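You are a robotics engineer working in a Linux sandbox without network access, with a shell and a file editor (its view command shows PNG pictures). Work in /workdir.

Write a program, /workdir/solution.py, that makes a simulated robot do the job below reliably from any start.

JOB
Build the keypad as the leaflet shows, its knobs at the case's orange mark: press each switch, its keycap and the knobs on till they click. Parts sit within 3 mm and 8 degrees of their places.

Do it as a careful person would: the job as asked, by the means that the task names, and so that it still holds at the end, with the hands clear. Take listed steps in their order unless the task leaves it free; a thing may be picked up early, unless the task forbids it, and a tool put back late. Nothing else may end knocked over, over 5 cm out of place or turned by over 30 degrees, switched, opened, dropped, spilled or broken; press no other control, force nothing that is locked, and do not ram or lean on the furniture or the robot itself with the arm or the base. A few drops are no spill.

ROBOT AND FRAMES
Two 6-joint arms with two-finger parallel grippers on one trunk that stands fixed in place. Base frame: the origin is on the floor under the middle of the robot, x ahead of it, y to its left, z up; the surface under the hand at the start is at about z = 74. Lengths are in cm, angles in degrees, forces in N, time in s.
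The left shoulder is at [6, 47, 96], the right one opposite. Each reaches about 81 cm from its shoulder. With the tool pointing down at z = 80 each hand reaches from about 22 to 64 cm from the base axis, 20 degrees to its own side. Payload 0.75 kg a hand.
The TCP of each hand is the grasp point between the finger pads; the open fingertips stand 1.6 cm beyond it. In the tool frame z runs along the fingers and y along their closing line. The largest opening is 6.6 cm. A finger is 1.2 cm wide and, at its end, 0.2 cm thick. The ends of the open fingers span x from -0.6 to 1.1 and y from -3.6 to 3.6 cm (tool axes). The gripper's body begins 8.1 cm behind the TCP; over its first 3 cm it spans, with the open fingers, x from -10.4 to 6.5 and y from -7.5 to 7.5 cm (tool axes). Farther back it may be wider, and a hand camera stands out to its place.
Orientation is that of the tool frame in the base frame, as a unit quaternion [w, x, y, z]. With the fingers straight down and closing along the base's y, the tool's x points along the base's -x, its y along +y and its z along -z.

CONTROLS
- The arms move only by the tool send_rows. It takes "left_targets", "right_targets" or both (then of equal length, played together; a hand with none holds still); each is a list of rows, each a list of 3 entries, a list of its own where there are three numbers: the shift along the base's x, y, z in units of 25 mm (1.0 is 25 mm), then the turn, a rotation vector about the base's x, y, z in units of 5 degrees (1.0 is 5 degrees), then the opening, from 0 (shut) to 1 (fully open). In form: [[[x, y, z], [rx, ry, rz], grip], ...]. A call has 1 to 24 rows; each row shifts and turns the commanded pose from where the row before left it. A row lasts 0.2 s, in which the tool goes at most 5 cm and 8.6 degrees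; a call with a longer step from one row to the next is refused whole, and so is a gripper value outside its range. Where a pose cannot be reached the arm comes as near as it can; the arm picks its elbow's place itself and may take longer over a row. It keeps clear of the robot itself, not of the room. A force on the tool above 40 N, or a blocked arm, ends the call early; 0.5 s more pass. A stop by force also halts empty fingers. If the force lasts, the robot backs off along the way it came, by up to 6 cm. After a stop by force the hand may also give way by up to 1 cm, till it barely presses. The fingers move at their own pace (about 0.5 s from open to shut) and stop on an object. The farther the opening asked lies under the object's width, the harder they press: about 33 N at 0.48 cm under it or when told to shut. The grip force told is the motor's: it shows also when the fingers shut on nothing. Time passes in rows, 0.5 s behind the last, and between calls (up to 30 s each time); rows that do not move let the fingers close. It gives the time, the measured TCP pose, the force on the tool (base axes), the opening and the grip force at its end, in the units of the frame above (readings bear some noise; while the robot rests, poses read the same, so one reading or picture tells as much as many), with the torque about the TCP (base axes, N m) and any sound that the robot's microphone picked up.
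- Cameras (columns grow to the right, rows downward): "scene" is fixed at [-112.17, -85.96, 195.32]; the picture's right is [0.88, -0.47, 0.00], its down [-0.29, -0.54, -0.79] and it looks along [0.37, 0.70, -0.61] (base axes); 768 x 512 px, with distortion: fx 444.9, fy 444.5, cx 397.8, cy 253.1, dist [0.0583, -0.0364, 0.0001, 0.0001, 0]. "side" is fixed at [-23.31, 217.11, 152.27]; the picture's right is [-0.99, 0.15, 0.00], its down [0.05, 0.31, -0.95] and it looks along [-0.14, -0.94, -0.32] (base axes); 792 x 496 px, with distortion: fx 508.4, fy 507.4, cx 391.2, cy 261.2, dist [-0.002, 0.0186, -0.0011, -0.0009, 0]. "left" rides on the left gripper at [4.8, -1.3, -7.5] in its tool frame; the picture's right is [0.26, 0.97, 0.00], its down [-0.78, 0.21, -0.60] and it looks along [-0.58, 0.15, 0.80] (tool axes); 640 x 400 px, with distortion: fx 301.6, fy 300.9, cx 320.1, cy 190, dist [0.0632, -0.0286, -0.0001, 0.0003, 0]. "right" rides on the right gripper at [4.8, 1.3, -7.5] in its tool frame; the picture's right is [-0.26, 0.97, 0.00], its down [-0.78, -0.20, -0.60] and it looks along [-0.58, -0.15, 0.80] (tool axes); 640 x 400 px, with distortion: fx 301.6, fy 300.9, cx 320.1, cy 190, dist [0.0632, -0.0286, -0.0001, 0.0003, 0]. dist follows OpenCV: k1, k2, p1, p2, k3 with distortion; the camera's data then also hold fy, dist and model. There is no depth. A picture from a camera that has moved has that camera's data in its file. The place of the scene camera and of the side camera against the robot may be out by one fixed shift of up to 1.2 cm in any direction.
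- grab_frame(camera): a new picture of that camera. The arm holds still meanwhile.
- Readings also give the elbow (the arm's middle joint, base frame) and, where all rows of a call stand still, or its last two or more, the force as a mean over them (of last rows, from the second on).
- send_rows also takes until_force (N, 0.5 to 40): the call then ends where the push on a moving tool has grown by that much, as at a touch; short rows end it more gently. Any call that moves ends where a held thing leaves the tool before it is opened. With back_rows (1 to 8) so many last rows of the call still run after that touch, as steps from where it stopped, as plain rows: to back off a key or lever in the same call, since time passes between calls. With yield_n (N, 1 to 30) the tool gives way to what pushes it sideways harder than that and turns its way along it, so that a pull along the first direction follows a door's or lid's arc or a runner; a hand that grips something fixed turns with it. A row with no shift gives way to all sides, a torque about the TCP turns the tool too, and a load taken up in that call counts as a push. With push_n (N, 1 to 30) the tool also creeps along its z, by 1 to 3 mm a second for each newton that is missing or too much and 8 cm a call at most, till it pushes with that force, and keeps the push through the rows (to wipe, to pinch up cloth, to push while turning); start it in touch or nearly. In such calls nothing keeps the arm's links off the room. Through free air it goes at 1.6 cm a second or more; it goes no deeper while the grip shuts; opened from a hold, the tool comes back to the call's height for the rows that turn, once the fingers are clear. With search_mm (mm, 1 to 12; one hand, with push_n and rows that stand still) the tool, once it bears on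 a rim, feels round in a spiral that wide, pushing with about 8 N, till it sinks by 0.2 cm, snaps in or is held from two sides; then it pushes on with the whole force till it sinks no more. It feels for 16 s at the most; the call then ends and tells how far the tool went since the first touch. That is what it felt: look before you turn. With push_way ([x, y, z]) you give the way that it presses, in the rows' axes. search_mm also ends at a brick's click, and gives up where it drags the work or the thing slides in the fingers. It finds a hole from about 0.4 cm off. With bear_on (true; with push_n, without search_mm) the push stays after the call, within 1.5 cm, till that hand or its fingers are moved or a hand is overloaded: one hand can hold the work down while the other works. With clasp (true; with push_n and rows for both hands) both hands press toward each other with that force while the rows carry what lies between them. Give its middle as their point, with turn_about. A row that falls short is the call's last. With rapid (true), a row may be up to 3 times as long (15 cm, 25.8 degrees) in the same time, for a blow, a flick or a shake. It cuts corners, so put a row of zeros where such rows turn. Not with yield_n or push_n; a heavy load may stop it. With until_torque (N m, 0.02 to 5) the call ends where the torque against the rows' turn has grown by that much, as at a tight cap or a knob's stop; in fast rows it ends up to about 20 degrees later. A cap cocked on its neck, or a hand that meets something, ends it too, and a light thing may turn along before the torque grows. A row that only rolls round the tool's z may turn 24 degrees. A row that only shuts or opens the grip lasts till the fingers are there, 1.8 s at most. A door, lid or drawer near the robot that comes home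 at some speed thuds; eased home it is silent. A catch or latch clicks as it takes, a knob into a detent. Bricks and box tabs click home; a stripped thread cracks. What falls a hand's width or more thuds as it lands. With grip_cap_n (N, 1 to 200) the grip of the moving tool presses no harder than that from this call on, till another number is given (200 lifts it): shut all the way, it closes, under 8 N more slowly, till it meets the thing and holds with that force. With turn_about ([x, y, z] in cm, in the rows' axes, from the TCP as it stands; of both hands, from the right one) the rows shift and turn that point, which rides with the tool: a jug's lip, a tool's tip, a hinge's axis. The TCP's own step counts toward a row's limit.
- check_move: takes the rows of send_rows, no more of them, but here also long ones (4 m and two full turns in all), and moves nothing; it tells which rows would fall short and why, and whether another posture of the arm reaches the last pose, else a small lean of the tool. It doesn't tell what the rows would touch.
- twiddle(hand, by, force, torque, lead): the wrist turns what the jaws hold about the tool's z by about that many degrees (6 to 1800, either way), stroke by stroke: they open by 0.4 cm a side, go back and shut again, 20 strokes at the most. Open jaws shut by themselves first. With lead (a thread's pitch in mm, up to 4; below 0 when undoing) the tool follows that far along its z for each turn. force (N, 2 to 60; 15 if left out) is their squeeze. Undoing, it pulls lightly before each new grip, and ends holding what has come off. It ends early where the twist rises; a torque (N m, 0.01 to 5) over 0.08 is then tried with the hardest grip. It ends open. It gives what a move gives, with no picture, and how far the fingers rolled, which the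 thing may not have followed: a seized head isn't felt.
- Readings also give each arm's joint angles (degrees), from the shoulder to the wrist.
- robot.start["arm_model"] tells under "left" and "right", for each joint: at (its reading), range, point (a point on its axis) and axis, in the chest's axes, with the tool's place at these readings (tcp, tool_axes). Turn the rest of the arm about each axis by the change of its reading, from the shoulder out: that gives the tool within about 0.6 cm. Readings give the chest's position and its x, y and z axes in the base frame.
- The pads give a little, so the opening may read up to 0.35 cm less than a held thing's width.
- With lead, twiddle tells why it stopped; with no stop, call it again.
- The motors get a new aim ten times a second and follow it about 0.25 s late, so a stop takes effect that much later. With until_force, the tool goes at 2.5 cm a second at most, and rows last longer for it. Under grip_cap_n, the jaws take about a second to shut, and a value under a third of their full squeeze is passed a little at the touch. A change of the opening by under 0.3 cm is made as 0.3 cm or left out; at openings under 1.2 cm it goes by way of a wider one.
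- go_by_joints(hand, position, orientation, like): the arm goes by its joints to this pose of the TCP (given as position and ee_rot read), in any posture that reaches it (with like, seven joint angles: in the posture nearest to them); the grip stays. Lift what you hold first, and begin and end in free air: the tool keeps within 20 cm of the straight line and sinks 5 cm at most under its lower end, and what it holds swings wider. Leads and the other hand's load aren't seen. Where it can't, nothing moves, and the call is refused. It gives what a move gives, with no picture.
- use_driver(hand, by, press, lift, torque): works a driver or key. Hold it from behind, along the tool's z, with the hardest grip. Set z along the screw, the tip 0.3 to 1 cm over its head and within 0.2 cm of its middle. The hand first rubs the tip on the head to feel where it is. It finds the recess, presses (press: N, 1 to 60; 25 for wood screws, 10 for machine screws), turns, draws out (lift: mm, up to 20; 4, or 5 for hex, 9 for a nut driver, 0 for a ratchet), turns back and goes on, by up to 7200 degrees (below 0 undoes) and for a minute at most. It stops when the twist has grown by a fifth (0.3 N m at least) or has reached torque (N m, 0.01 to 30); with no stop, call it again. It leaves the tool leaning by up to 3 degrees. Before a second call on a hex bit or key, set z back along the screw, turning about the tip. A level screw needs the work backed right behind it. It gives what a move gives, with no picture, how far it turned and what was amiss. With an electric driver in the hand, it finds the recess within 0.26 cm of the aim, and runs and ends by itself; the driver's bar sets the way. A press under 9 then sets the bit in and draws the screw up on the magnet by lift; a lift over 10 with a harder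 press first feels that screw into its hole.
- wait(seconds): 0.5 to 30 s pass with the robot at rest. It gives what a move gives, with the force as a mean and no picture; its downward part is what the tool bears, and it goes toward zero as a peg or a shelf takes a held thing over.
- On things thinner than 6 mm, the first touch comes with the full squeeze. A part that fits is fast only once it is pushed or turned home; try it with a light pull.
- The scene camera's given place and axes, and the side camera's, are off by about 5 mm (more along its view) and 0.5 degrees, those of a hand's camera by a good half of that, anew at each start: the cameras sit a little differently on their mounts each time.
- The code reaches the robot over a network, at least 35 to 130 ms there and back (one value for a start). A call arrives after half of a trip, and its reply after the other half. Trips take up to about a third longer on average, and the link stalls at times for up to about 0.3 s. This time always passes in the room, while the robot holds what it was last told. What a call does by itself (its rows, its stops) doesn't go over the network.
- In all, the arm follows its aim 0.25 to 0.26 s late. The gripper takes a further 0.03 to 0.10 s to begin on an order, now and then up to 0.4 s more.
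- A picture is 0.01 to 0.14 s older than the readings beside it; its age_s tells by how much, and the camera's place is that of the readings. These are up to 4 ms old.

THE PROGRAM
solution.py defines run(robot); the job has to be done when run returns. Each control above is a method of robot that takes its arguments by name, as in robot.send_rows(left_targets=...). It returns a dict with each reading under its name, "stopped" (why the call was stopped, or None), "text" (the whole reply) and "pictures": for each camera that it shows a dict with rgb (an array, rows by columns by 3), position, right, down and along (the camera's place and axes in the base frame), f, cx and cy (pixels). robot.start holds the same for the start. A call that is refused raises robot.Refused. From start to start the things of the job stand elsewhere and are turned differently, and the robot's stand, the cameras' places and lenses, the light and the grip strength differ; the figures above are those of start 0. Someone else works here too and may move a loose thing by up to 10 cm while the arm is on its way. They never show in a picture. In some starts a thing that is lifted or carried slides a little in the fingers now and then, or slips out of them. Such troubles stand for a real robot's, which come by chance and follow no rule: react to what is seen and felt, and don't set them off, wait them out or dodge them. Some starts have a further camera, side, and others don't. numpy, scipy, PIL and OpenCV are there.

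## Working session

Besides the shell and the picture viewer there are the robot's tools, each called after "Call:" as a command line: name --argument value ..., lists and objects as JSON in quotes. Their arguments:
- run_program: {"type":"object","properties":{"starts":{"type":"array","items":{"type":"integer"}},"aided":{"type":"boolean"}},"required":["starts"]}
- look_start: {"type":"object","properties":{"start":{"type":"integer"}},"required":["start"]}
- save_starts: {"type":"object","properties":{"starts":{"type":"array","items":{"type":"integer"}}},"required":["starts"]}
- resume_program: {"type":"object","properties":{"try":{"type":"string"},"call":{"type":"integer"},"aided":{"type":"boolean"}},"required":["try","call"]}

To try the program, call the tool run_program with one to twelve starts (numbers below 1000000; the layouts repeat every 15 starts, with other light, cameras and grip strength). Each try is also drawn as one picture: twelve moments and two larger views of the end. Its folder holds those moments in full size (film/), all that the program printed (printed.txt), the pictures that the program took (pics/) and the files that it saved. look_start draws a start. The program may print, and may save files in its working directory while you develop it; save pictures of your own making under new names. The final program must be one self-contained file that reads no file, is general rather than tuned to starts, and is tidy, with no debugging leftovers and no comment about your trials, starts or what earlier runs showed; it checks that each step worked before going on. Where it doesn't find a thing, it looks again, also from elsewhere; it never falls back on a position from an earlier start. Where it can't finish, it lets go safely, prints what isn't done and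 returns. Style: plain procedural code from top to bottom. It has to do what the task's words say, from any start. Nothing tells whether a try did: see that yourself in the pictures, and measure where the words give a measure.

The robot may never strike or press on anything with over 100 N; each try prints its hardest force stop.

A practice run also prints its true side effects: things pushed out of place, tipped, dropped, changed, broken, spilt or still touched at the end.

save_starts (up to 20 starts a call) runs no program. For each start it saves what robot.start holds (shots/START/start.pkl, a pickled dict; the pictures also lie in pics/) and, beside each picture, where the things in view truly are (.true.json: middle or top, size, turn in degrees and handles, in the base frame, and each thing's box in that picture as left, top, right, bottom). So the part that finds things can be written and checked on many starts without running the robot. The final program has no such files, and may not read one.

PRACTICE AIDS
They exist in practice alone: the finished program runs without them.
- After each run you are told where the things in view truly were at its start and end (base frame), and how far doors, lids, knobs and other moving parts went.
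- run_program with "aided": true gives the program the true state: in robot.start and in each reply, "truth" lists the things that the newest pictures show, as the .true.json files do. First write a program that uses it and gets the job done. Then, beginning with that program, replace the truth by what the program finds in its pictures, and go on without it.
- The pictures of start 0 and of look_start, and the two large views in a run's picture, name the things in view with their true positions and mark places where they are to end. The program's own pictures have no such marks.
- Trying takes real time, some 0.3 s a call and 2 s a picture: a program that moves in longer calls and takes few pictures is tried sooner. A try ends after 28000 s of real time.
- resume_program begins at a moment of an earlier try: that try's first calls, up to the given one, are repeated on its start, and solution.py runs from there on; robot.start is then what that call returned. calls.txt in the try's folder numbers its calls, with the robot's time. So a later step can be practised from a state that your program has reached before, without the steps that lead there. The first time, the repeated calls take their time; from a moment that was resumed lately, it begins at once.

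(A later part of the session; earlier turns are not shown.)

```bash
cd /workdir && sed -n 1,560p solution.py
```

```text
"""Builds the five-key pad: board, plate, switches, keycaps and knobs, in the leaflet's order.

Lengths are in cm. Poses are 4 x 4 matrices in the base frame. The pose of a hand is that of the
middle of its fingertips, with the axes of the tool frame.
"""
import itertools
import re

import cv2
import numpy as np
from numpy import degrees, radians
from numpy.linalg import inv, norm
from scipy.optimize import least_squares
from scipy.spatial.transform import Rotation

# ---------------------------------------------------------------- the robot

SIDE = {"left": -1, "right": 1}
UPPER_ARM, FOREARM, WRIST_TO_TCP, ELBOW_KINK = 30.59, 30.0, 19.97, 11.22
TCP_TO_TIP = np.array([0.5, 0.0, 1.58])
WIDEST = 6.6
TABLE, CLEAR_HEIGHT, TRAVEL_HEIGHT = 74.0, 82.5, 86.0
# The upper front edge of the trunk's low bar (x and z), and the points of the hand that have to keep clear of it.
TRUNK_EDGE, TRUNK_CLEARANCE = (18.2, 82.6), 3.8
HAND_POINTS = ((-8.7, 0, -12.4), (2.7, 0, -9.1), (0, 4.4, -9.6), (0, -4.4, -9.6), (0, 3.2, -5.2), (0, -3.2, -5.2))
# How far each joint's aim lies beyond its reading (degrees) while the hand sinks or rises slowly.
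SINKING_LEAD = np.array([0, -0.35, -0.3, 0, -0.35, 0])
RISING_LEAD = np.array([0, -2.3, -0.3, 0, 0.1, 0])
SLIDING_LEAD = np.array([0, -2.7, 0, 0, 0, 0])
STIFFNESS = np.array([120, 135, 370, 60, 60, 60])    # N m per radian

ROBOT = {}    # the robot and its latest readings
THINGS = {}   # for each thing: its kind, its colour, its pose and whether it is built in
HANDS = {}    # for each hand: its commanded pose, its load, its calibration and the poses where a step failed


class Trouble(Exception):
    """A step did not work."""


# ---------------------------------------------------------------- geometry

def frame(position=(0, 0, 0), turn=(0, 0, 0)):
    pose = np.eye(4)
    pose[:3, :3] = cv2.Rodrigues(np.array(turn, float))[0]
    pose[:3, 3] = position
    return pose


def level(position, yaw):
    return frame(position, [0, 0, radians(yaw)])


def raised(pose, height):
    pose = pose.copy()
    pose[..., 2, 3] += height
    return pose


def pointing_down(position, yaw, lean=0.0):
    """A hand's pose: its camera looks toward yaw, and its fingers lean that way."""
    return level(position, yaw) @ frame(turn=[0, np.pi - radians(lean), 0])


def apply(pose, points):
    return np.asarray(points, float) @ pose[:3, :3].T + pose[:3, 3]


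def turn_of(pose):
    return Rotation.from_matrix(pose[:3, :3]).as_rotvec()


def yaw_of(pose):
    return degrees(np.arctan2(-pose[0, 1], pose[1, 1]))


def tilt_of(pose):
    return degrees(np.arccos(np.clip(pose[2, 2], -1, 1)))


def between(start, end, share):
    pose = frame(turn=share * turn_of(end @ inv(start))) @ start
    pose[:3, 3] = start[:3, 3] + share * (end[:3, 3] - start[:3, 3])
    return pose


def eased(count):
    """The shares of a way that starts and ends softly."""
    speeds = np.minimum(np.minimum(np.arange(count), np.arange(count)[::-1]) + 0.7, 3)
    return np.cumsum(speeds) / speeds.sum()


# ---------------------------------------------------------------- kinematics
# Joints: waist, shoulder (from upright), elbow (from straight), forearm roll, wrist bend, hand roll.

def shoulder(hand):
    return np.array([6.0, -47.0 * SIDE[hand], 96.0])


def bearing(hand, point):
    x, y = (point - shoulder(hand))[:2]
    return degrees(np.arctan2(y, x))


def chain(hand, joints):
    """The hand's pose at these joint angles, and its Jacobian."""
    pose, points, axes = frame(shoulder(hand)), [], []
    for angle, axis, length in zip(joints, (2, 1, 1, 2, 1, 2), (0, UPPER_ARM, FOREARM, 0, 0, WRIST_TO_TCP)):
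        points.append(pose[:3, 3])
        axes.append(pose[:3, axis])
        pose = pose @ frame(turn=np.eye(3)[axis] * angle)
        pose[:3, 3] += length * pose[:3, 2]
    pose = pose @ frame(TCP_TO_TIP)
    return pose, np.hstack([np.cross(axes, pose[:3, 3] - points), axes]).T


def forward(hand, joints):
    return chain(hand, joints)[0]


def wrist_of(pose):
    return pose[..., :3, 3] - pose[..., :3, :3] @ (TCP_TO_TIP + [0, 0, WRIST_TO_TCP])


def inverse(hand, pose):
    """The joint angles for one pose or an array of them. Out of reach the elbow comes out straight."""
    x, y, z = np.moveaxis(wrist_of(pose) - shoulder(hand), -1, 0)
    square = x * x + y * y + z * z
    elbow = np.arccos(np.clip((square - UPPER_ARM ** 2 - FOREARM ** 2) / (2 * UPPER_ARM * FOREARM), -1, 1))
    waist = np.arctan2(y, x)
    upper = np.arctan2(np.hypot(x, y), z) - np.arctan2(FOREARM * np.sin(elbow), UPPER_ARM + FOREARM * np.cos(elbow))
    pitch = upper + elbow
    along = np.stack([np.cos(waist) * np.sin(pitch), np.sin(waist) * np.sin(pitch), np.cos(pitch)], -1)
    across = np.stack([-np.sin(waist), np.cos(waist), 0 * waist], -1)
    rest = np.stack([np.cross(across, along), across, along], -2) @ pose[..., :3, :3]
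    return np.stack([waist, upper, elbow, np.arctan2(rest[..., 1, 2], rest[..., 0, 2]),
                     np.arccos(np.clip(rest[..., 2, 2], -1, 1)), np.arctan2(rest[..., 2, 1], -rest[..., 2, 0])], -1)


def true_pose(hand, joints):
    """Where the hand truly is when its joints read so."""
    state = HANDS[hand]
    return frame(state["base"]) @ forward(hand, joints + state["offsets"]) @ frame(state["shift"])


def joints_for(hand, pose):
    """What the joints read when the hand truly is at this pose."""
    state = HANDS[hand]
    return inverse(hand, frame(-state["base"]) @ pose @ frame(-state["shift"])) - state["offsets"]


def leeway(hand, pose):
    """How many degrees the arm keeps from its nearest limit at these poses; below zero it can't go there."""
    joints = degrees(joints_for(hand, pose))
    _, upper, elbow, forearm, bend, roll = np.moveaxis(joints, -1, 0)
    elbow = elbow + min(0.0, degrees(HANDS[hand]["offsets"][2]))
    past_edge = np.array([pose[..., ::2, :] @ [*point, 1] - TRUNK_EDGE for point in HAND_POINTS])
    gap = norm(np.maximum(past_edge, 0), axis=-1).min(0)
    return np.min([79 - upper, (elbow - 22) / 2, (135 - elbow) / 2, (110 - abs(forearm)) / 2, (bend - 18) / 1.5,
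                   (118 - bend) * 2, (171 - abs(roll)) * 2, (gap - TRUNK_CLEARANCE) * 4], 0)


def hover(pose):
    """A pose over this one, from which the camera sees where the fingertips will be."""
    over = raised(pose, 5)
    over[..., :2, 3] += 5 * (np.maximum(-pose[..., 2, 0], 0) / pose[..., 2, 2] ** 2)[..., None] * pose[..., :2, 0]
    return over


def above(pose):
    return raised(pose, np.maximum(TRAVEL_HEIGHT - pose[..., 2, 3], 3))


# ---------------------------------------------------------------- moving

def receive(reply):
    ROBOT["reply"] = reply
    ROBOT["sounds"] += re.findall("snap|click|pop", reply.get("heard") or "")


def reading(hand, name):
    return ROBOT["reply"][f"{hand}_{name}"]


def read_pose(hand):
    w, x, y, z = reading(hand, "ee_rot")
    return frame(reading(hand, "position"), Rotation.from_quat([x, y, z, w]).as_rotvec()) @ frame(TCP_TO_TIP)


def read_joints(hand):
    """The joint angles, sharpened by the reading of the tool's pose."""
    told, side = reading(hand, "joint angles"), SIDE[hand]
    joints = radians([side * told[0], told[1] + ELBOW_KINK, told[3] - ELBOW_KINK,
                      side * told[4], told[5], side * told[6]])
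    pose, jacobian = chain(hand, joints)
    read = read_pose(hand)
    miss = np.r_[read[:3, 3] - pose[:3, 3], turn_of(read @ inv(pose))]
    weighted = jacobian.T / np.repeat([0.007, radians(0.06)], 3) ** 2
    return joints + np.linalg.solve(weighted @ jacobian + np.eye(6) / radians(0.035) ** 2, weighted @ miss)


def hand_pose(hand):
    return true_pose(hand, read_joints(hand))


def play(hand, aims, **options):
    """Sends one row for each commanded pose. The robot takes steps in hundredths of a cm and a degree."""
    state, ROBOT["hand"] = HANDS[hand], hand
    for first in range(0, len(aims), 24):
        rows, old = [], state["aim"] @ frame(-TCP_TO_TIP)
        for aim in aims[first:first + 24]:
            new = aim @ frame(-TCP_TO_TIP)
            shift, turn = np.round([(new - old)[:3, 3], degrees(turn_of(new @ inv(old)))], 2)
            rows.append([(shift / 2.5).tolist(), (turn / 5).tolist(), state["opening"] / WIDEST])
            old = frame(old[:3, 3] + shift, radians(turn)) @ frame(-old[:3, 3]) @ old
        receive(ROBOT["robot"].send_rows(**{hand + "_targets": rows}, **options))
        state["aim"] = old @ frame(TCP_TO_TIP)
        if ROBOT["reply"]["stopped"] or "out of reach" in ROBOT["reply"]["text"]:
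            state["aim"] = read_pose(hand)
            raise Trouble(ROBOT["reply"]["stopped"] or f"the {hand} hand fell short")


def aim_for(hand, pose):
    """The commanded pose that brings a sinking hand to this true pose."""
    if leeway(hand, pose) < -2:
        raise Trouble(f"the {hand} hand can't reach that far")
    return forward(hand, joints_for(hand, pose) + radians(SINKING_LEAD))


def take_command(hand):
    """Commands the pose where the hand is, so that the commanded pose is known exactly."""
    aim = raised(read_pose(hand), 1)
    x, y, z, w = Rotation.from_matrix(aim[:3, :3]).as_quat()
    receive(ROBOT["robot"].go_by_joints(hand=hand, position=apply(aim, -TCP_TO_TIP).tolist(),
                                        orientation=[w, x, y, z], like=list(reading(hand, "joint angles"))))
    HANDS[hand]["aim"] = aim


def glide(hand, pose, speed=4.0):
    """Moves along a straight line."""
    start, end = HANDS[hand]["aim"], aim_for(hand, pose)
    length = max(norm(end[:3, 3] - start[:3, 3]), 15 * norm(turn_of(end @ inv(start))))
    play(hand, [between(start, end, share) for share in eased(int(3 + 5 * length / speed))])


def joint_path(hand, joints, count):
    start = inverse(hand, HANDS[hand]["aim"])
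    return [forward(hand, start + share * (joints - start)) for share in eased(count)]


def travel(hand, pose):
    """A long way through free air; neither the hand nor its load dips below the way's lower end."""
    state, end = HANDS[hand], inverse(hand, aim_for(hand, pose))
    outline = np.concatenate([np.zeros((1, 3))] + state["load"])
    for count in range(4, 120, 2):
        aims = [state["aim"]] + joint_path(hand, end, count)
        lows = [apply(aim, outline)[:, 2].min() for aim in aims]
        aims = [raised(aim, max(0, min(lows[0], lows[-1]) - low)) for aim, low in zip(aims, lows)]
        steps = [inv(before) @ after for before, after in zip(aims, aims[1:])]
        if all(norm(step[:3, 3]) < 3.5 and norm(turn_of(step)) < radians(8.4) for step in steps):
            return play(hand, aims[1:])
    raise Trouble(f"the {hand} hand finds no way")


def rise(hand, height=TRAVEL_HEIGHT):
    """Goes straight up. The shoulder's friction is taken up first, or the hand would swing instead."""
    joints = read_joints(hand)
    way = height - hand_pose(hand)[2, 3] - 2
    if way > 0:
        aims = joint_path(hand, joints + radians(RISING_LEAD), 3)
        play(hand, aims + [raised(aims[-1], way * share ** 1.5) for share in eased(int(4 + way))])


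def steer(hand, miss):
    """One step of a descent. The joints stick and slip, so a sideways miss is made up only by half."""
    start, shift = HANDS[hand]["aim"], np.r_[0.5 * miss[:2], min(miss[2], 0)]
    play(hand, [frame(shift * share) @ start for share in eased(3)])


def descend(hand, pose, point, tolerance):
    """Comes down in even steps, till a point that rides with the hand is where this pose puts it.
    If it ends too far off, the hand goes up and tries again, allowing for a part of the miss."""
    goal, allowance = apply(pose, point), np.zeros(3)
    for attempt in range(5):
        glide(hand, frame(allowance) @ raised(pose, 3.6))
        for gap in (2.7, 1.8, 0.9, 0.03):
            steer(hand, goal + allowance + [0, 0, gap] - apply(hand_pose(hand), point))
        miss = goal - apply(hand_pose(hand), point)
        if norm(miss[:2]) < tolerance * (1 + attempt / 4) and abs(miss[2]) < 0.25:
            return
        allowance[:2] += np.clip(0.5 * miss[:2], -0.15, 0.15)
        rise(hand)
    raise Trouble(f"the {hand} hand can't get down to its place")


def push(hand, joints, force, count=5):
    """Bears down with about this force (N) on what the hand touches at these joint angles."""
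    torques = -force * chain(hand, joints)[1][2] / 100
    play(hand, joint_path(hand, joints + radians(SINKING_LEAD) + torques / STIFFNESS, count))


def set_fingers(hand, opening, **options):
    HANDS[hand]["opening"] = float(np.clip(opening, 0, WIDEST))
    play(hand, [HANDS[hand]["aim"]] * 2, **options)


# ---------------------------------------------------------------- shapes
# A solid is a convex set of corners. A contour is (tone, solid, others): the solid's silhouette,
# richer in that tone inside than outside, as far as it lies clear of the other solids.

COLOURS = ("red", "yellow", "green", "blue", "purple")
TONES = {"red": (1.2, -0.6, -0.6), "yellow": (0.6, 0.4, -1.0), "green": (-1.3, 1.8, -0.5), "blue": (-1.2, -0.2, 1.4),
         "purple": (0.5, -2.0, 1.5), "brass": (1.0, 0.3, -1.3), "orange": (1.2, -0.2, -1.0),
         "gleam": (1.3, 0.4, -0.9), "light": (0.5, 0.5, 0.8), "dark": (-0.6, -0.6, -0.6)}


def block(x_range, y_range, z_range):
    return np.array(list(itertools.product(x_range, y_range, z_range)), float)


def box(half_x, half_y, z_range, x=0.0):
    return block((x - half_x, x + half_x), (-half_y, half_y), z_range)


def drum(radius, z_range, x=0.0):
    angles = np.arange(24) * np.pi / 12
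    return np.array([[x + radius * np.cos(a), radius * np.sin(a), z] for a in angles for z in z_range])


def union(tone, solids, others=()):
    return [(tone, solid, [s for s in solids if s is not solid] + list(others)) for solid in solids]


def fingers(opening):
    finger = np.array([[-0.5, 0, 0], [0.5, 0, 0], [0.5, 0.13, 0], [-3.85, 0.95, -9], [-3.85, 5, -9], [1.61, 3.05, -6]])
    return [(finger + [0, opening / 2 - 0.026, 0]) * [1, side, 1] for side in (1, -1)]


# Every thing has its origin under its middle; the keypad's parts have their x toward the knobs.
KEY_X = {colour: -7.4 + 2.2 * i for i, colour in enumerate(COLOURS)}
SHAFT_X = (4.4, 7.4)
REST_TOP, HOLDER_TOP, KEYPAD_TOP = 75.8, 74.9, 78.0
ROW_LENGTH = 14.4    # from the first switch on the holder to the last
PAD_TOP, BOARD_THICK, PLATE_THICK = 1.5, 0.2, 0.5
BOARD_TOP = PAD_TOP + BOARD_THICK

SLAB = box(9.95, 3.05, (0.1, 1.1))
WALLS = [wall * [end, 1, 1] for end in (1, -1) for wall in (
    block((9.03, 9.53), (-2.53, 2.53), (1.1, 2.2)), block((6.6, 9.53), (2.03, 2.53), (1.1, 2.2)),
    block((6.6, 9.53), (-2.53, -2.03), (1.1, 2.2)))]
POCKET = box(9.03, 2.03, [2.1])
MARK = block((5.94, 8.79), (-3.02, -2.65), [1.15])
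SQUARES = [box(0.76, 0.76, [BOARD_THICK], x) for x in KEY_X.values()]
SHAFTS = [drum(0.3, (0.74, 1.66), x) for x in SHAFT_X]
HOLES = [box(0.72, 0.72, [0.48], x) for x in KEY_X.values()] + [box(0.68, 0.68, [0.48], x) for x in SHAFT_X]
HOUSING = np.r_[box(0.765, 0.765, (0.54, 0.86)), box(0.69, 0.69, [1.2])]
STEM, FOOT, POST = box(0.275, 0.275, (1.4, 1.62)), box(0.69, 0.69, (0.03, 0.5)), box(0.15, 0.15, [-0.2])
CAP, KNOB = np.r_[box(0.85, 0.85, (0.03, 0.75)), box(0.77, 0.77, [1.1])], drum(0.975, (0.06, 1.54))
SOLIDS = {"case": [SLAB] + WALLS, "board": [box(9, 2, (0, BOARD_THICK))] + SHAFTS,
          "plate": [box(9, 2, (0, PLATE_THICK))], "switch": [HOUSING, STEM, FOOT, POST], "cap": [CAP], "knob": [KNOB],
          "holder": [box(9.2, 1.4, (0, HOLDER_TOP - TABLE))]}
CONTOURS = {
    "case": union("dark", SOLIDS["case"]) + [("dark", box(8.62, 1.5, (1.15, PAD_TOP)), WALLS),
                                             ("dark", POCKET, [box(6.8, 3, [2.1])]), ("orange", MARK, WALLS)],
    "board": [("dark", SOLIDS["board"][0], SHAFTS)] + [(c, square, SHAFTS) for c, square in zip(COLOURS, SQUARES)],
    "plate": [("light", SOLIDS["plate"][0], [])] + [("dark", hole, []) for hole in HOLES],
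    "switch": [(None, HOUSING, [STEM]), ("light", STEM, [])], "cap": [(None, CAP, [])], "knob": [("brass", KNOB, [])]}

# A small part that fell may lie at any of these tilts about its y. Which contours it shows then
# goes by how high the camera stands over the part's own level (as a sine, from and to).
# So it does for any knob: seen end on, its side mirrors the table, and its face may glare white.
SMALL = ("switch", "cap", "knob")
MIDDLES = {"switch": 0.7, "cap": 0.55, "knob": 0.8}
TILTS = {"switch": (0, 20, 55, 80, 97, 136, 180), "cap": (0, 106, 180), "knob": (0, 90, 180)}
FACETS = {"switch": [(0, 1, (None, HOUSING, [STEM])), (0.45, 1, ("light", STEM, [])),
                     (0, 0.6, ("dark", FOOT, [HOUSING])),
                     (-1, 0, (None, HOUSING, [FOOT])), (-1, 0, ("dark", FOOT, []))],
          "cap": [(-1, 1, (None, CAP, [])), (-1, -0.3, ("dark", box(0.33, 0.33, [0]), []))],
          "knob": [(0.985, 1, ("gleam", drum(0.95, [1.56]), [])), (0.96, 0.985, ("brass", drum(0.97, [1.54]), [])),
                   (-0.96, 0.96, ("brass", KNOB, [])), (-0.985, -0.96, ("brass", drum(0.97, [0.06]), [])),
                   (-1, -0.985, ("gleam", drum(0.95, [0.04]), [])), (-1, -0.3, ("dark", drum(0.35, [0]), []))]}


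def tilted(thing, middle, yaw, tilt):
    """The pose of a small part with its middle at this point."""
    return level(middle, yaw) @ frame(turn=[0, radians(tilt), 0]) @ frame([0, 0, -MIDDLES[thing["kind"]]])


def foot_of(thing, pose):
    return apply(pose, np.concatenate(SOLIDS[thing["kind"]]))[:, 2].min()


def is_tipped(thing):
    return thing["kind"] in SMALL and tilt_of(thing["pose"]) > 45


def contours_of(thing, pose=np.eye(4), around=(), eye=None):
    """A thing's contours at a pose, as far as they lie clear of these solids. The eye is given in the thing's frame."""
    contours = CONTOURS[thing["kind"]]
    if eye is not None and (is_tipped(thing) or thing["kind"] == "knob"):
        toward = eye[:3, 3] - [0, 0, MIDDLES[thing["kind"]]]
        contours = [contour for low, high, contour in FACETS[thing["kind"]] if low <= toward[2] / norm(toward) <= high]
    return [(tone or thing["colour"], apply(pose, solid), [apply(pose, own) for own in others] + list(around))
            for tone, solid, others in contours]


# ---------------------------------------------------------------- pictures

def project(view, points):
    """The pixels of points that are given in the camera's frame."""
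    lens = view["lens"]
    k1, k2, p1, p2, k3 = lens["dist"]
    x, y = (points[:, :2] / np.maximum(points[:, 2:], 0.5)).T
    square = np.minimum(x * x + y * y, 2.0)
    gain = 1 + square * (k1 + square * (k2 + square * k3))
    return np.c_[lens["f"] * (x * gain + 2 * p1 * x * y + p2 * (square + 2 * x * x)) + lens["cx"],
                 lens["fy"] * (y * gain + p1 * (square + 2 * y * y) + 2 * p2 * x * y) + lens["cy"]]


def rays(view, pixels):
    lens = view["lens"]
    matrix = np.array([[lens["f"], 0, lens["cx"]], [0, lens["fy"], lens["cy"]], [0, 0, 1]])
    flat = cv2.undistortPoints(np.array(pixels, float).reshape(-1, 1, 2), matrix, np.array(lens["dist"], float))[:, 0]
    return np.c_[flat, np.ones(len(flat))]


def eye_of(view):
    return true_pose(view["hand"], view["joints"]) @ HANDS[view["hand"]]["camera"]


def hull_of(pixels):
    return cv2.convexHull(pixels.astype(np.float32), returnPoints=False)[:, 0]


def blank_out(view, pose, solids):
    """Marks what these solids hide in a view. Their pose is given in the camera's frame."""
    for solid in solids:
        pixels = project(view, apply(pose, solid))
        hull = np.round(pixels[hull_of(pixels)]).astype(np.int32)
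        cv2.fillConvexPoly(view["clear"], hull, 0)
        cv2.polylines(view["clear"], [hull], True, 0, 6)


def view_from(hand, picture):
    """A picture with the table as its white, with the fingers marked, and with where it was taken."""
    rgb = picture["rgb"]
    view = {"hand": hand, "joints": read_joints(hand), "lens": picture, "clear": np.zeros(rgb.shape[:2], np.uint8)}
    view["clear"][3:-3, 3:-3] = 1
    blank_out(view, inv(HANDS[hand]["camera"]), fingers(reading(hand, "gripper_width")))
    seen = rgb[view["clear"] > 0][::7]
    white = np.median(seen[seen.min(1) >= 0.6 * np.percentile(seen.min(1), 85)], 0)
    view["image"] = (rgb / np.maximum(white, 1)).astype(np.float32)
    return view


def look(hand):
    receive(ROBOT["robot"].wait(seconds=0.5))
    return view_from(hand, ROBOT["robot"].grab_frame(camera=hand)["pictures"][hand])


def sample(image, pixels, how=cv2.INTER_LINEAR):
    return cv2.remap(image, pixels.astype(np.float32), None, how)


def is_clear(view, pixels):
    return sample(view["clear"], pixels[None], cv2.INTER_NEAREST)[0] > 0


# ---------------------------------------------------------------- fitting shapes to pictures

def sides_of(view, pose, solid):
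    """The sides of a solid's silhouette: their ends, their first pixels and their outward normals."""
    pixels = project(view, apply(pose, solid))
    first = hull_of(pixels)
    last = np.roll(first, -1)
    normals = (pixels[last] - pixels[first]) @ [[0, -1], [1, 0]]
    return solid[first], solid[last], pixels[first], normals / (norm(normals, axis=1, keepdims=True) + 1e-9)


def contour_points(view, pose, contours):
    """Visible points along the contours, each with its normal in the picture and its tone."""
    found = []
    for tone, solid, others in contours:
        starts, ends, _, normals = sides_of(view, pose, solid)
        lengths = norm(ends - starts, axis=1)
        counts = np.round(lengths / (0.09 + 0.02 * lengths)).astype(int)
        side = np.repeat(np.arange(len(counts)), counts)
        shares = np.concatenate([(np.arange(count) + 1) / (count + 1) for count in counts])
        points = starts[side] + shares[:, None] * (ends - starts)[side]
        pixels = project(view, apply(pose, points))
        visible = is_clear(view, pixels) & (apply(pose, points)[:, 2] > 3)
        for other in others:
            _, _, corners, outward = sides_of(view, pose, other)
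            visible &= (pixels @ outward.T - (corners * outward).sum(1)).max(1) > 2
        found.append(np.c_[points, normals[side], np.tile(TONES[tone], (len(side), 1))][visible])
    return np.split(np.concatenate(found), [3, 5], axis=1)


def edge_profiles(views, contours, pose, offsets):
    """For each contour point: how sharply its tone falls at these offsets (pixels) along its normal,
    and how far the point moves along it with each of the pose's six freedoms."""
    falls, slopes = [np.zeros((0, len(offsets)))], [np.zeros((0, 6))]
    for view in views:
        seen = inv(eye_of(view)) @ pose
        points, normals, tones = contour_points(view, seen, contours)
        if not len(points):
            continue
        pixels = project(view, apply(seen, points))
        moved = [project(view, apply(seen @ frame(step[:3], step[3:]), points)) for step in 1e-4 * np.eye(6)]
        slopes.append(((moved - pixels) * normals).sum(2).T / 1e-4)
        wider = np.arange(offsets[0] - 1, offsets[-1] + 1.1, 0.5)
        line = pixels[:, None] + wider[:, None] * normals[:, None]
        rgb = sum(sample(view["image"], line + (normals[:, None, ::-1] * [-k, k])) for k in (-1, 0, 1)) / 3
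        tone = np.einsum("nkc,nc->nk", rgb, tones)
        falls.append(tone[:, :-4] - tone[:, 4:])
    return np.concatenate(falls), np.concatenate(slopes)


def search(views, contours, pose, spans, steps=12):
    """The best pose on a grid round this one, and its score. Spans: three shifts (cm), three turns (degrees)."""
    spans = np.r_[spans[:3], radians(spans[3:])]
    offsets = np.arange(-50, 50.1, 0.5)
    falls, slopes = edge_profiles(views, contours, pose, offsets)
    if len(falls) < 8:
        return pose, 0.0
    reaches = spans * np.percentile(abs(slopes), 90, axis=0)
    counts = np.minimum(np.ceil(reaches / 1.2), steps).astype(int)
    grid = np.stack(np.meshgrid(*[np.linspace(-s, s, 2 * n + 1) for s, n in zip(spans, counts)]), -1).reshape(-1, 6)
    # The coarser the grid, the farther an edge draws.
    sharp, width = np.tanh(np.maximum(falls - 0.03, 0) / 0.25), int(2 * (reaches / np.maximum(counts, 1)).max()) - 1
    merit = np.max([sharp] + [np.roll(sharp, k, 1) * (1 - abs(k) / width) for k in range(1 - width, width)], 0)
    score = -0.04 * len(falls) * norm(grid[:, :3], axis=1)
    for row, slope in zip(merit, slopes):
        score += row.take(np.round(2 * (grid @ slope - offsets[0])).astype(int), mode="clip")
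    best = grid[score.argmax()]
    return pose @ frame(best[:3], best[3:]), score.max() / len(merit)


def refine(views, contours, pose, expected, doubt):
    """Draws a pose onto the nearest edges, held toward the expected one as far as the doubt (cm, degrees) is small.
    Gives the pose and, for each visible contour point, whether it lies on an edge."""
    firmness = np.diag(np.r_[doubt[:3], radians(doubt[3:])] ** -2.0)
    offsets = np.arange(-4, 4.1, 0.5)
    for reach in (2.5, 1.5, 1.2):
        falls, slopes = edge_profiles(views, contours, pose, offsets)
        before, here, after = falls[:, :-2], falls[:, 1:-1], falls[:, 2:]
        peaks = here * (here >= before) * (here > after) * (here > 0.05)
        places = offsets[1:-1] + 0.25 * (before - after) / np.minimum(before - 2 * here + after, -1e-6)
        chosen = np.arange(len(peaks)), (peaks * np.exp(-0.5 * (offsets[1:-1] / reach) ** 2)).argmax(1)
        strength, misses = np.tanh(peaks[chosen] / 0.2), np.clip(places[chosen], -4, 4)
        away, step = inv(expected) @ pose, np.zeros(6)
        for _ in range(4):
            weighted = slopes.T * strength / (1 + (2 * (misses - slopes @ step) / reach) ** 2) / 1.5 ** 2
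            step = np.linalg.solve(weighted @ slopes + firmness,
                                   weighted @ misses - firmness @ np.r_[away[:3, 3], turn_of(away)])
        pose = pose @ frame(step[:3], step[3:])
    return pose, (strength > 0.3) & (abs(misses - slopes @ step) < 1.5)


def fit_camera(hand, views):
```

```bash
cd /workdir && sed -n 561,1100p solution.py
```

```text
    """Finds how the camera sits against the open fingers, from the silhouette that these views have in common."""
    view = dict(views[0], image=np.median([view["image"] for view in views], 0), clear=views[0]["clear"].copy())
    view["clear"][3:-3, 3:-3] = 1
    contours, expected = union("dark", fingers(reading(hand, "gripper_width"))), eye_of(view) @ inv(HANDS[hand]["told"])
    pose = expected
    for span in (1.2, 0.6, 0.2):
        pose, _ = search([view], contours, pose, [span, span, 1.5 * span, 0, 0, 0])
    for _ in range(2):
        pose, _ = refine([view], contours, pose, expected, [0.3, 0.3, 0.5, 0.5, 0.5, 0.5])
    HANDS[hand]["camera"] = HANDS[hand]["mount"] = inv(pose) @ eye_of(view)


def wake(hand):
    """Sets up what is known of a hand at the start."""
    picture = ROBOT["reply"]["pictures"][hand]
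    eye = frame(picture["position"])
    eye[:3, :3] = Rotation.from_matrix(np.transpose([picture[k] for k in ("right", "down", "along")])).as_matrix()
    told = inv(read_pose(hand)) @ eye
    HANDS[hand] = {"aim": read_pose(hand), "opening": WIDEST, "held": None, "grip": None, "load": [], "setbacks": [],
                   "told": told, "camera": told, "offsets": np.zeros(6), "shift": np.zeros(3), "base": np.zeros(3)}
    fit_camera(hand, [view_from(hand, picture)])


# ---------------------------------------------------------------- coloured spots and calibration

HUES = {"red": (2, 9), "yellow": (50, 14.5), "green": (132, 22), "blue": (222, 16), "purple": (272, 20)}
SPOT_HEIGHTS = {"cap": 74.55, "knob": 74.8, "switch": 75.68, "square": 75.98}
BENCH = np.array([[22, -48], [68, 54]])


def on_plane(origins, directions, height):
    return origins + directions * ((height - origins[..., 2]) / directions[..., 2])[..., None]


def spots_in(view, upright=True):
    """The coloured blobs of a part's size that a view shows whole. A part that isn't upright may show less colour."""
    least_area, least_size, least_filled, least_slope = (60, 1.15, 0.8, 0.5) if upright else (20, 0.6, 0, 0.3)
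    image = cv2.GaussianBlur(view["image"], (0, 0), 1)
    hue, saturation, value = np.moveaxis(cv2.cvtColor(image, cv2.COLOR_RGB2HSV), 2, 0)
    eye, spots = eye_of(view), []
    for colour, (middle, width) in HUES.items():
        mask = (abs((hue - middle + 180) % 360 - 180) < width) & (saturation > 0.27) & (saturation * value > 0.13)
        for outline in cv2.findContours(mask.astype(np.uint8), cv2.RETR_EXTERNAL, cv2.CHAIN_APPROX_NONE)[0]:
            hull = cv2.convexHull(outline)
            moments = cv2.moments(hull)
            if moments["m00"] < least_area or not is_clear(view, outline[:, 0]).all():
                continue
            pixel = np.array([moments["m10"], moments["m01"]]) / moments["m00"]
            ray = rays(view, pixel)[0]
            ray /= norm(ray)
            way = eye[:3, :3] @ ray
            distance = (eye[2, 3] - TABLE - 1.2) / max(-way[2], 0.01)
            size = np.sqrt(moments["m00"] * ray[2] ** 3) * distance / view["lens"]["f"]
            filled = cv2.contourArea(outline) / moments["m00"]
            if -way[2] < least_slope or not least_size < size < 2.8 or filled < least_filled:
                continue
            rim, around = (sample(image, pixel + k * (outline - pixel))[:, 0] for k in (0.75, 1.3))
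            spots.append({"view": view, "ray": ray, "colour": colour, "distance": distance,
                          "hue": np.percentile(cv2.cvtColor(rim[None], cv2.COLOR_RGB2HSV)[..., 0], 30),
                          "around": np.percentile(around.mean(1), 40)})
    return spots


def sight_lines(spots):
    eyes = {id(spot["view"]): spot["view"] for spot in spots}
    eyes = {key: eye_of(view) for key, view in eyes.items()}
    eyes = np.array([eyes[id(spot["view"])] for spot in spots])
    return eyes[:, :3, 3], np.einsum("nij,nj->ni", eyes[:, :3, :3], [spot["ray"] for spot in spots])


def is_brass(spots):
    """Brass is redder than the yellow cap."""
    return spots[0]["colour"] == "yellow" and np.median([spot["hue"] for spot in spots]) < 43


def kind_of(spots):
    """Switches are told by the dark holder that they stand on."""
    return "switch" if np.median([spot["around"] for spot in spots]) < 0.52 else "knob" if is_brass(spots) else "cap"


def board_among(landmarks):
    """The landmarks that lie in a row as the board's squares do, and the board's pose."""
    best, best_pose = [], None
    for first, last in itertools.permutations(landmarks, 2):
        way = last["position"] - first["position"]
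        apart = KEY_X[last["colour"]] - KEY_X[first["colour"]]
        if apart > 0 and abs(norm(way[:2]) - apart) < 0.5:
            pose = level([*first["position"][:2], REST_TOP], degrees(np.arctan2(way[1], way[0])))
            pose = pose @ frame([-KEY_X[first["colour"]], 0, 0])
            row = [mark for mark in landmarks
                   if norm(apply(inv(pose), mark["position"])[:2] - [KEY_X[mark["colour"]], 0]) < 0.5]
            if len(row) > max(len(best), 2):
                best, best_pose = row, pose
    return best, best_pose


def landmarks_from(spots, radius, margin=0):
    """Groups the spots that different views show of the same thing, on the bench or within a margin of it."""
    if not spots:
        return []
    origins, ways = sight_lines(spots)
    places = on_plane(origins, ways, np.array([SPOT_HEIGHTS[kind_of([spot])] for spot in spots]))[:, :2]
    colours, distances = (np.array([spot[key] for spot in spots]) for key in ("colour", "distance"))
    apart = norm(places[:, None] - places, axis=2) + 99 * (colours[:, None] != colours)
    free, landmarks = np.all((places > BENCH[0] - margin) & (places < BENCH[1] + margin), 1), []
    while free.any():
        seed = (free * (np.maximum(radius - apart, 0) @ free)).argmax()
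        near = [i for i in np.argsort(-apart[seed]) if free[i] and apart[seed, i] < radius]
        members = list({id(spots[i]["view"]): i for i in near}.values())
        free[members] = False
        group = [spots[i] for i in members]
        kind = kind_of(group)
        hits = on_plane(origins[members], ways[members], SPOT_HEIGHTS[kind])
        position = np.average(hits, 0, (ways[members, 2] / distances[members]) ** 2)
        landmarks.append({"kind": kind, "colour": str(colours[seed]), "position": position, "spots": group})
    for mark in board_among(landmarks)[0]:
        mark["kind"], mark["position"][2] = "square", SPOT_HEIGHTS["square"]
    return landmarks


def landmarks_in(views, radius):
    return landmarks_from([spot for view in views for spot in spots_in(view)], radius)


def calibrate(spots):
    """Finds the joints' reading errors and the cameras' lean that make all views agree on the landmarks."""
    doubt = np.tile(np.r_[radians([0.5, 0.5, 0.5, 2, 2, 1.5, 0.2, 0.2, 0.2]), 0.2, 0.1, 0.1, 0.7, 0.7, 0.3], 2)

    def adopt(values):
        for state, own in zip(HANDS.values(), np.split(values * doubt, 2)):
            state.update(offsets=own[:6], camera=frame(turn=own[6:9]) @ state["mount"], shift=own[9:12], base=own[12:])

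    def misses(values, used, owners, heights):
        adopt(values[:30])
        origins, ways = sight_lines(used)
        toward = np.c_[values[30:].reshape(-1, 2), heights][owners] - origins
        angles = (toward / norm(toward, axis=1, keepdims=True) - ways) / 0.004
        return np.r_[(angles / (1 + (angles ** 2).sum(1, keepdims=True)) ** 0.3).ravel(), values[:30]]

    values = np.zeros(30)
    for radius in (3.0, 1.5, 0.8):
        landmarks = [mark for mark in landmarks_from(spots, radius) if len(mark["spots"]) > 1]
        if len(landmarks) < 3:
            raise Trouble("too few parts are in sight")
        used = [spot for mark in landmarks for spot in mark["spots"]]
        owners = [i for i, mark in enumerate(landmarks) for _ in mark["spots"]]
        positions = np.array([mark["position"] for mark in landmarks])
        values = least_squares(misses, np.r_[values[:30], positions[:, :2].ravel()], ftol=1e-3, max_nfev=25,
                               args=(used, owners, positions[:, 2])).x
        adopt(values[:30])


# ---------------------------------------------------------------- finding things

# Where the right hand looks over the bench from: x, y, z, yaw and lean. The left hand mirrors it.
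OVERVIEWS = ((42, -26, 97, -90, -25), (48, -26, 97, -45, -25), (37, -20, 95, 15, -12), (42, -18, 92, 90, -10),
             (42, -10, 97, 135, -25), (48, -10, 97, 180, -25), (48, -36, 95, 175, -25))
# Closer views for the calibration: yaw against the arm, lean and distance.
CLOSE_VIEWS = ((140, -5, 9), (100, -15, 11), (50, 0, 8), (0, 15, 8), (-10, -20, 11), (-60, -5, 8), (-140, -20, 9))


def fit_thing(views, thing, reach=1.0):
    """Corrects a thing's pose if the views show it within reach (cm) of where it is expected."""
    kind = thing["kind"]
    start = level(thing["pose"][:3, 3], yaw_of(thing["pose"])) if kind in SMALL else thing["pose"]
    stance = inv(start) @ thing["pose"]
    contours = outline_of(thing, stance, eye=inv(thing["pose"]) @ eye_of(views[0]))
    turn = 3 if kind not in SMALL else 0.01 if kind == "knob" and abs(stance[2, 2]) > 0.9 else 15
    pose, _ = max((search(views, contours, start @ level([0, 0, 0], yaw), [reach, reach, 0, 0, 0, turn])
                   for yaw in (0, 2 * turn, -2 * turn)), key=lambda found: found[1])
    pose, _ = search(views, contours, pose, [0.2, 0.2, 0, 0, 0, turn / 3])
    if tilt_of(pose) > 2.5:
        expected, loose = pose, [0.3, 3, 1]
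    else:
        expected, loose = level(pose[:3, 3], yaw_of(pose)), [0.01] * 3 if kind in SMALL else [0.15, 0.3, 0.3]
    pose, support = refine(views, contours, pose, expected, [1, 1, *loose, turn])
    found = len(support) > 35 and support.mean() > (0.6 if kind in ("case", "knob") or is_tipped(thing) else 0.72)
    if found:
        thing["pose"] = pose @ stance
    return found


def outline_of(thing, pose=np.eye(4), eye=None):
    """A thing's contours. Those of the case may be hidden by a part that fell on it."""
    if thing["kind"] != "case":
        return contours_of(thing, pose, eye=eye)
    fallen = [apply(inv(thing["pose"]) @ other["pose"], SOLIDS[other["kind"]][0]) for other in loose_things()
              if other["kind"] != "case" and gap_from(thing, spine_of(other, other["pose"])).min() < 1
              and all(state["held"] is not other for state in HANDS.values())]
    return [(tone, solid, others + fallen) for tone, solid, others in keypad_contours()]


def built_solids(thing):
    return [apply(thing["seat"], solid) for solid in SOLIDS[thing["kind"]]] if thing["built"] else []


def keypad_contours():
    """The contours of the case with what is built in so far."""
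    board, plate = built_solids(THINGS["board"]), built_solids(THINGS["plate"])
    if not board:
        return CONTOURS["case"]
    parts = [thing for thing in THINGS.values() if thing["built"] and thing["kind"] in SMALL]
    on_top = board[1:] + [solid for part in parts for solid in built_solids(part)[:2]]
    contours = union("dark", SOLIDS["case"], on_top + board[:1] + plate)
    if not plate:
        return contours + [(tone, solid + [0, 0, PAD_TOP], on_top + WALLS) for tone, solid, _ in CONTOURS["board"]]
    top = BOARD_TOP + PLATE_THICK
    contours += [("light", plate[0], on_top + WALLS), ("light", box(9, 2, [top]), on_top + [box(7, 3, [top])])]
    contours += [("dark", hole + [0, 0, BOARD_TOP], on_top) for hole in HOLES]
    for part in parts:
        around = [solid for other in parts if other is not part for solid in built_solids(other)[:2]] + board[1:]
        contours += contours_of(part, part["seat"], around)
    return contours


def mosaic(views, height):
    """The bench from straight above, as it looks at this height, and the place of each pixel."""
    places = np.stack(np.meshgrid(*[np.arange(*ends, 0.25) for ends in BENCH.T], [height], indexing="ij"), -1)[:, :, 0]
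    total, weights = np.full(places.shape, 1e-12), 1e-12
    for view in views:
        eye = eye_of(view)
        seen = apply(inv(eye), places)
        pixels, distance = project(view, seen.reshape(-1, 3)).reshape(*seen.shape[:2], 2), norm(seen, axis=2)
        weight = sample(view["clear"], pixels, cv2.INTER_NEAREST) * (seen[..., 2] > 0.6 * distance)
        weight = (weight * (eye[2, 3] - height) ** 6 / distance ** 8)[..., None]
        total, weights = total + weight * sample(view["image"], pixels), weights + weight
    return total / weights, places


def gap_to(solid, points):
    """How far points lie outside a solid's footprint."""
    low, high = solid.min(0)[:2], solid.max(0)[:2]
    return norm(np.maximum(np.maximum(low - points[..., :2], points[..., :2] - high), 0), axis=-1)


def gap_from(thing, points):
    flat = inv(level(thing["pose"][:3, 3], yaw_of(thing["pose"])))
    return gap_to(apply(flat @ thing["pose"], SOLIDS[thing["kind"]][0]), apply(flat, points))


def loose_things():
    return [thing for thing in THINGS.values() if thing["pose"] is not None and not thing["built"]]


def room_at(points, but=None):
    """How far points are from the nearest thing on the bench."""
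    return np.min([gap_from(thing, points) for thing in loose_things() if thing is not but]
                  + [np.full(points.shape[:-1], 99.0)], 0)


def likely_poses(views, thing, height):
    """The poses at this height whose outline the mosaic shows best: light for the plate, else dark."""
    kind = thing["kind"]
    image, places = mosaic(views, height + SOLIDS[kind][0][:, 2].max())
    image = np.minimum(image[..., 2], 1.4) if kind == "plate" else -np.clip(image.mean(2), 0.5, 0.85)
    hollow = box(8.1, 0.75, [0]) if kind == "plate" else SOLIDS["plate"][0] * THINGS["plate"]["built"]
    patch = np.stack(np.meshgrid(*[np.arange(-11, 11.1, 0.25)] * 2, [0], indexing="ij"), -1)[:, :, 0]
    yaws, scores = range(0, 180, 3), []
    for yaw in yaws:
        points = apply(level([0, 0, 0], -yaw), patch)
        gap = gap_to(SOLIDS[kind][0], points)
        inside = (gap == 0) & (gap_to(hollow, points) > 0)
        outside = (gap < 1) & ~inside
        scores.append(cv2.filter2D(image, -1, inside / inside.sum() - outside / outside.sum()))
    best = np.max(scores, 0) * (kind == "plate" or room_at(places, THINGS["plate"]) > 1)
    for _ in range(3):
        peak = np.unravel_index(best.argmax(), best.shape)
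        pose = level([*places[peak][:2], height], yaws[np.argmax(scores, 0)[peak]])
        best *= gap_from(dict(thing, pose=pose), places) > 1
        yield pose


def find_large(views, thing, pose):
    """Finds the case, the board or the plate near this pose, either way round. A part that fell may lie aslant."""
    kind, views, ends = thing["kind"], best_views(views, thing, pose), []
    spans = np.array([1.2, 1.2, 0, 0, 0, 3] if kind == "case" else [1.2, 1.2, 1, 15, 6, 3])
    for yaw in (0, 180):
        end = pose @ level([0, 0, 0], yaw)
        for scale in (1, 0.6, 0.3, 0.15):
            end, _ = search(views, outline_of(dict(thing, pose=end)), end, scale * spans, 2)
        # The mark, the squares and the holes tell one end from the other.
        ends.append(search(views, CONTOURS[kind][-1 if kind == "case" else 1:], end, [0.15, 0.15, 0, 0, 0, 0]))
    (_, worse), (pose, better) = sorted(ends, key=lambda end: end[1])
    trial = dict(thing, pose=pose)
    if better > worse + 0.1 and fit_thing(views, trial):
        thing["pose"] = trial["pose"]
    return thing["pose"] is not None


def spine_of(thing, pose):
    """Points along the length of a thing at this pose."""
    return apply(pose, [[x * SOLIDS[thing["kind"]][0][:, 0].max(), 0, 1] for x in np.linspace(-1, 1, 10)])


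def sight_of(view, points):
    """How well a view shows these points."""
    seen = apply(inv(eye_of(view)), points)
    distances = norm(seen, axis=1)
    return (is_clear(view, project(view, seen)) * (seen[:, 2] > 0.6 * distances) / distances).mean()


def best_views(views, thing, pose):
    """The views that show a thing at this pose best."""
    return sorted(views, key=lambda view: -sight_of(view, spine_of(thing, pose)))[:1 if thing["kind"] in SMALL else 4]


def find_small_things(views):
    """Finds the switches on their holder, and the caps and knobs that stand on the table."""
    for mark in landmarks_in(views, 0.8):
        missing = [thing for thing in THINGS.values()
                   if thing["pose"] is None and (thing["kind"], thing["colour"]) == (mark["kind"], mark["colour"])]
        if missing and room_at(mark["position"]) > 0.3:
            height = HOLDER_TOP if mark["kind"] == "switch" else TABLE
            trial = dict(missing[0], pose=frame([*mark["position"][:2], height]))
            nearest = sorted(mark["spots"], key=lambda spot: spot["distance"])[:3]
            if any(fit_thing([spot["view"]], trial, 0.4) for spot in nearest):
                missing[0]["pose"] = trial["pose"]


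def find_holder():
    """The holder lies under the row of switches."""
    row = [thing["pose"][:2, 3] for thing in loose_things() if thing["kind"] == "switch"]
    if len(row) > 2:
        first, last = min(itertools.combinations(row, 2), key=lambda pair: abs(norm(pair[0] - pair[1]) - ROW_LENGTH))
        pose = level([*(first + last) / 2, TABLE], degrees(np.arctan2(*(last - first)[::-1])))
        ROBOT["fixtures"] = [{"kind": "holder", "pose": pose}]


def still_there(views, thing):
    """Whether the views show a thing where it was last; if not, its place is unknown from now on."""
    if thing["pose"] is not None and not fit_thing(best_views(views, thing, thing["pose"]), thing):
        thing["pose"] = None
    return thing["pose"] is not None


def find_large_things(views):
    """Finds the board, the plate and the case in these views."""
    for name, heights in (("board", [TABLE]), ("plate", [REST_TOP, TABLE]), ("case", [TABLE])):
        thing = THINGS[name]
        if thing["built"] or still_there(views, thing):
            continue
        by_squares = [board_among(landmarks_in(views, 0.8))[1]] if name == "board" else []
        for pose in itertools.chain(by_squares, *[likely_poses(views, thing, height) for height in heights]):
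            if pose is not None and find_large(views, thing, pose):
                break


def viewpoint(hand, point, yaw, lean, distance):
    """A pose from which the hand's camera sees a point between the open fingers."""
    back = distance * np.array([0.3, 0.1 * SIDE[hand], -0.95])
    return pointing_down(point, bearing(hand, point) + yaw, lean) @ frame(back)


def park(hand):
    home = pointing_down([32, -44 * SIDE[hand], 92], 0)
    if norm((hand_pose(hand) - home)[:3, 3]) > 6:
        rise(hand)
        travel(hand, home)


def take_turn(hand):
    """Clears the bench of the other hand, and brings this one up to travel. With an upright small part it sets
    off as soon as it is clear, and rises on the way."""
    held = HANDS[hand]["held"]
    park("left" if hand == "right" else "right")
    rise(hand, CLEAR_HEIGHT if held and held["kind"] in SMALL and not is_tipped(held) else TRAVEL_HEIGHT)


def look_from(hand, pose):
    if norm((hand_pose(hand) - pose)[:2, 3]) > 2 or norm(turn_of(inv(pose) @ hand_pose(hand))) > radians(10):
        take_turn(hand)
        travel(hand, above(pose))
    elif hand_pose(hand)[2, 3] < pose[2, 3]:
        rise(hand)
    glide(hand, pose)
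    return look(hand)


def overview(hand, shift=(0, 0, 0)):
    """Views over the whole bench, taken that far from the usual places where the arm allows it."""
    take_turn(hand)
    for x, y, z, yaw, lean in OVERVIEWS:
        pose = pointing_down([x, y * SIDE[hand], z], yaw * SIDE[hand], lean)
        travel(hand, frame(shift) @ pose if leeway(hand, frame(shift) @ pose) > 1 else pose)
        yield look(hand)


def close_views(point):
    """Views of a point from three sides, by the hand that has most ways to see it."""
    ways = {}
    for hand in SIDE:
        poses = np.array([viewpoint(hand, point, yaw, lean, 10)
                          for yaw in range(0, 360, 20) for lean in range(-30, 46, 15)])
        ways[hand] = poses[np.minimum(leeway(hand, poses), leeway(hand, above(poses))) > 0]
    hand = max(ways, key=lambda hand: len(ways[hand]))
    eyes = (ways[hand] @ HANDS[hand]["camera"])[:, :3, 3]
    repeats = np.zeros(len(eyes))
    for side in (60, 180, 300) if len(eyes) else ():
        best = (norm(eyes - apply(level(point, side), [11, 0, 17]), axis=1) + repeats).argmin()
        repeats += 10 * np.maximum(8 - norm(eyes - eyes[best], axis=1), 0)
        yield look_from(hand, ways[hand][best])


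def end_views(hand, pose):
    """Views from over both ends of the case, as far as the hand can shift this pose along it."""
    views = []
    for way in THINGS["case"]["pose"][:3, 0] * [[-1], [1]]:
        poses = np.array([frame(way * length) @ pose for length in (8, 6, 4, 2, 0)])
        margin = np.minimum(leeway(hand, poses), leeway(hand, above(poses)))
        views.append(look_from(hand, poses[np.minimum(margin, 0).argmax()]))
    return views


def miss_of(spot, point):
    """How far a spot's line of sight passes a point."""
    return norm(np.cross(apply(inv(eye_of(spot["view"])), point), spot["ray"]))


def pose_of(thing):
    return seat_of(thing) if thing["built"] else thing["pose"]


def stray_spots(view):
    """The spots that are left in a view once the parts with a known place are blanked out."""
    known = [thing for thing in THINGS.values() if thing["kind"] in SMALL and thing["pose"] is not None]
    painted = dict(view, image=view["image"].copy(), clear=view["clear"].copy())
    for part in known:
        blank_out(view, inv(eye_of(view)) @ pose_of(part), SOLIDS[part["kind"]][:1])
    painted["image"][painted["clear"] > view["clear"]] = 1
    return [dict(spot, view=view) for spot in spots_in(painted, False)
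            if all(miss_of(spot, apply(pose_of(part), [0, 0, 0.7])) > 1.1
                   for part in known if part["colour"] == spot["colour"])]


def is_square(point, colour):
    """Whether the board's square of this colour lies at a point. It shows through the plate, too."""
    pose = pose_of(THINGS["board"])
    return pose is not None and norm(point - apply(pose, [KEY_X[colour], 0, BOARD_THICK])) < 0.55


def crossing(origins, points):
    """Where the lines from these origins through these points meet; they may leave the height to the table."""
    ways = (points - origins) / norm(points - origins, axis=1, keepdims=True)
    across = np.eye(3) - ways[:, :, None] * ways[:, None]
    return np.linalg.solve(across.sum(0) + np.diag([0, 0, 0.02]),
                           np.einsum("nij,nj->i", across, origins) + [0, 0, 0.02 * (TABLE + 0.75)])


def try_stance(views, thing, middle, yaw, tilt):
    """How well the views bear out that a small part lies so: in all, for each contour point, and the corrected pose."""
    trial, fits = dict(thing, pose=tilted(thing, middle, yaw, tilt)), []
    for view in views:
        contours = contours_of(trial, frame(-middle) @ trial["pose"], eye=inv(trial["pose"]) @ eye_of(view))
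        pose, score = search([view], contours, frame(middle), [0.6, 0.6, 0, 0, 0, 7])
        count = len(contour_points(view, inv(eye_of(view)) @ pose, contours)[0])
        fits.append((count * (score - 0.35), score, eye_of(view)[:3, 3], pose[:3, 3], yaw_of(pose)))
    merits, scores, eyes, middles, turns = map(np.array, zip(*fits))
    return merits.sum(), scores.mean(), tilted(thing, crossing(eyes, middles), yaw + turns.mean(), tilt)


def examine(point, parts):
    """Looks closely whether one of these parts of one colour lies near a point, and which way up."""
    spots = []
    for view in close_views(point):
        near = [spot for spot in stray_spots(view) if spot["colour"] == parts[0]["colour"] and miss_of(spot, point) < 3]
        spots += sorted(near, key=lambda spot: miss_of(spot, point))[:1]
    parts = [part for part in parts if len(spots) > 1 and part["kind"] != ("cap" if is_brass(spots) else "knob")]
    if not parts:
        return
    origins, ways = sight_lines(spots)
    views, middle = [spot["view"] for spot in spots], crossing(origins, origins + ways)
    if is_square(middle, parts[0]["colour"]):
        return
    _, score, pose, part = max(((*try_stance(views, part, middle, yaw, tilt), part) for part in parts
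                                for tilt in TILTS[part["kind"]] for yaw in range(0, 360 if tilt % 180 else 90, 15)),
                               key=lambda found: found[0])
    # A switch stands on its holder with its post in a hole.
    lift = min(TABLE - foot_of(part, pose), HOLDER_TOP - 0.2 * (tilt_of(pose) < 5) - foot_of(part, pose), key=abs)
    # A part that leans on another fits less well; that has to do once it wasn't found elsewhere.
    if score > (0.42 if part["sought"] else 0.55):
        part["pose"] = raised(pose, lift if lift > -0.45 else 0)


def may_be_ours(point):
    """What lies beside the bench belongs to other work, unless a part was lost close by."""
    return gap_to(BENCH, point) == 0 or any(norm(point[:2] - setback[:2, 3]) < 20
                                            for state in HANDS.values() for setback in state["setbacks"])


def look_round():
    """Checks where all loose things are, each time from other places, and seeks those that are gone."""
    ROBOT.update(rounds=ROBOT["rounds"] + 1, unsure=False)
    shift = apply(level([0, 0, 0], 137 * ROBOT["rounds"]), [min(2 * ROBOT["rounds"] - 2, 6), 0, 0])
    views = [view for hand in SIDE for view in overview(hand, shift)]
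    for thing in loose_things():
        if thing["kind"] in SMALL:
            still_there(views, thing)
    find_large_things(views)
    if THINGS["case"]["pose"] is None:
        return
    landmarks = landmarks_from([spot for view in views for spot in stray_spots(view)], 2.0, 8)
    # Spots on the keypad are mostly the board's squares, so they come last.
    landmarks.sort(key=lambda mark: (gap_from(THINGS["case"], mark["position"]) < 1, -len(mark["spots"])))
    for mark in landmarks:
        missing = [thing for thing in THINGS.values() if thing["pose"] is None and thing["colour"] == mark["colour"]]
        if missing and may_be_ours(mark["position"]):
            examine(mark["position"], missing)
    for thing in THINGS.values():
        thing["sought"] = thing["pose"] is None


def survey():
    """Looks over the bench with both hands, calibrates them, and finds the things."""
    views = []
    for hand in ("left", "right"):
        own = list(overview(hand))
        fit_camera(hand, own)
        points = [mark["position"] for mark in landmarks_in(own, 3.0)]
        for yaw, lean, distance in CLOSE_VIEWS:
            for index, point in enumerate(points):
                pose = viewpoint(hand, np.r_[point[:2], REST_TOP + 1], yaw * SIDE[hand], lean, distance)
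                if leeway(hand, pose) > 3:
                    points.append(points.pop(index))
                    travel(hand, pose)
                    own.append(look(hand))
                    break
        views += own
    calibrate([spot for view in views for spot in spots_in(view)])
    find_small_things(views)
    find_holder()
    find_large_things(views)
    ROBOT["unsure"] = len(loose_things()) < len(THINGS)


# ---------------------------------------------------------------- planning grips
# A grip is the pose of the hand in the frame of the thing; the fingers close along the thing's y.

LEANS = range(-33, 46, 3)    # any farther, and the gripper's body comes too near the table
WIDTHS = {"case": 6.2, "board": 4.0, "plate": 4.0, "switch": 1.5, "cap": 1.75, "knob": 1.98}
GRIP_HEIGHTS = {"case": 0.3, "board": -0.12, "plate": -0.05, "switch": 0.7, "cap": 0.25, "knob": 0.5}
```

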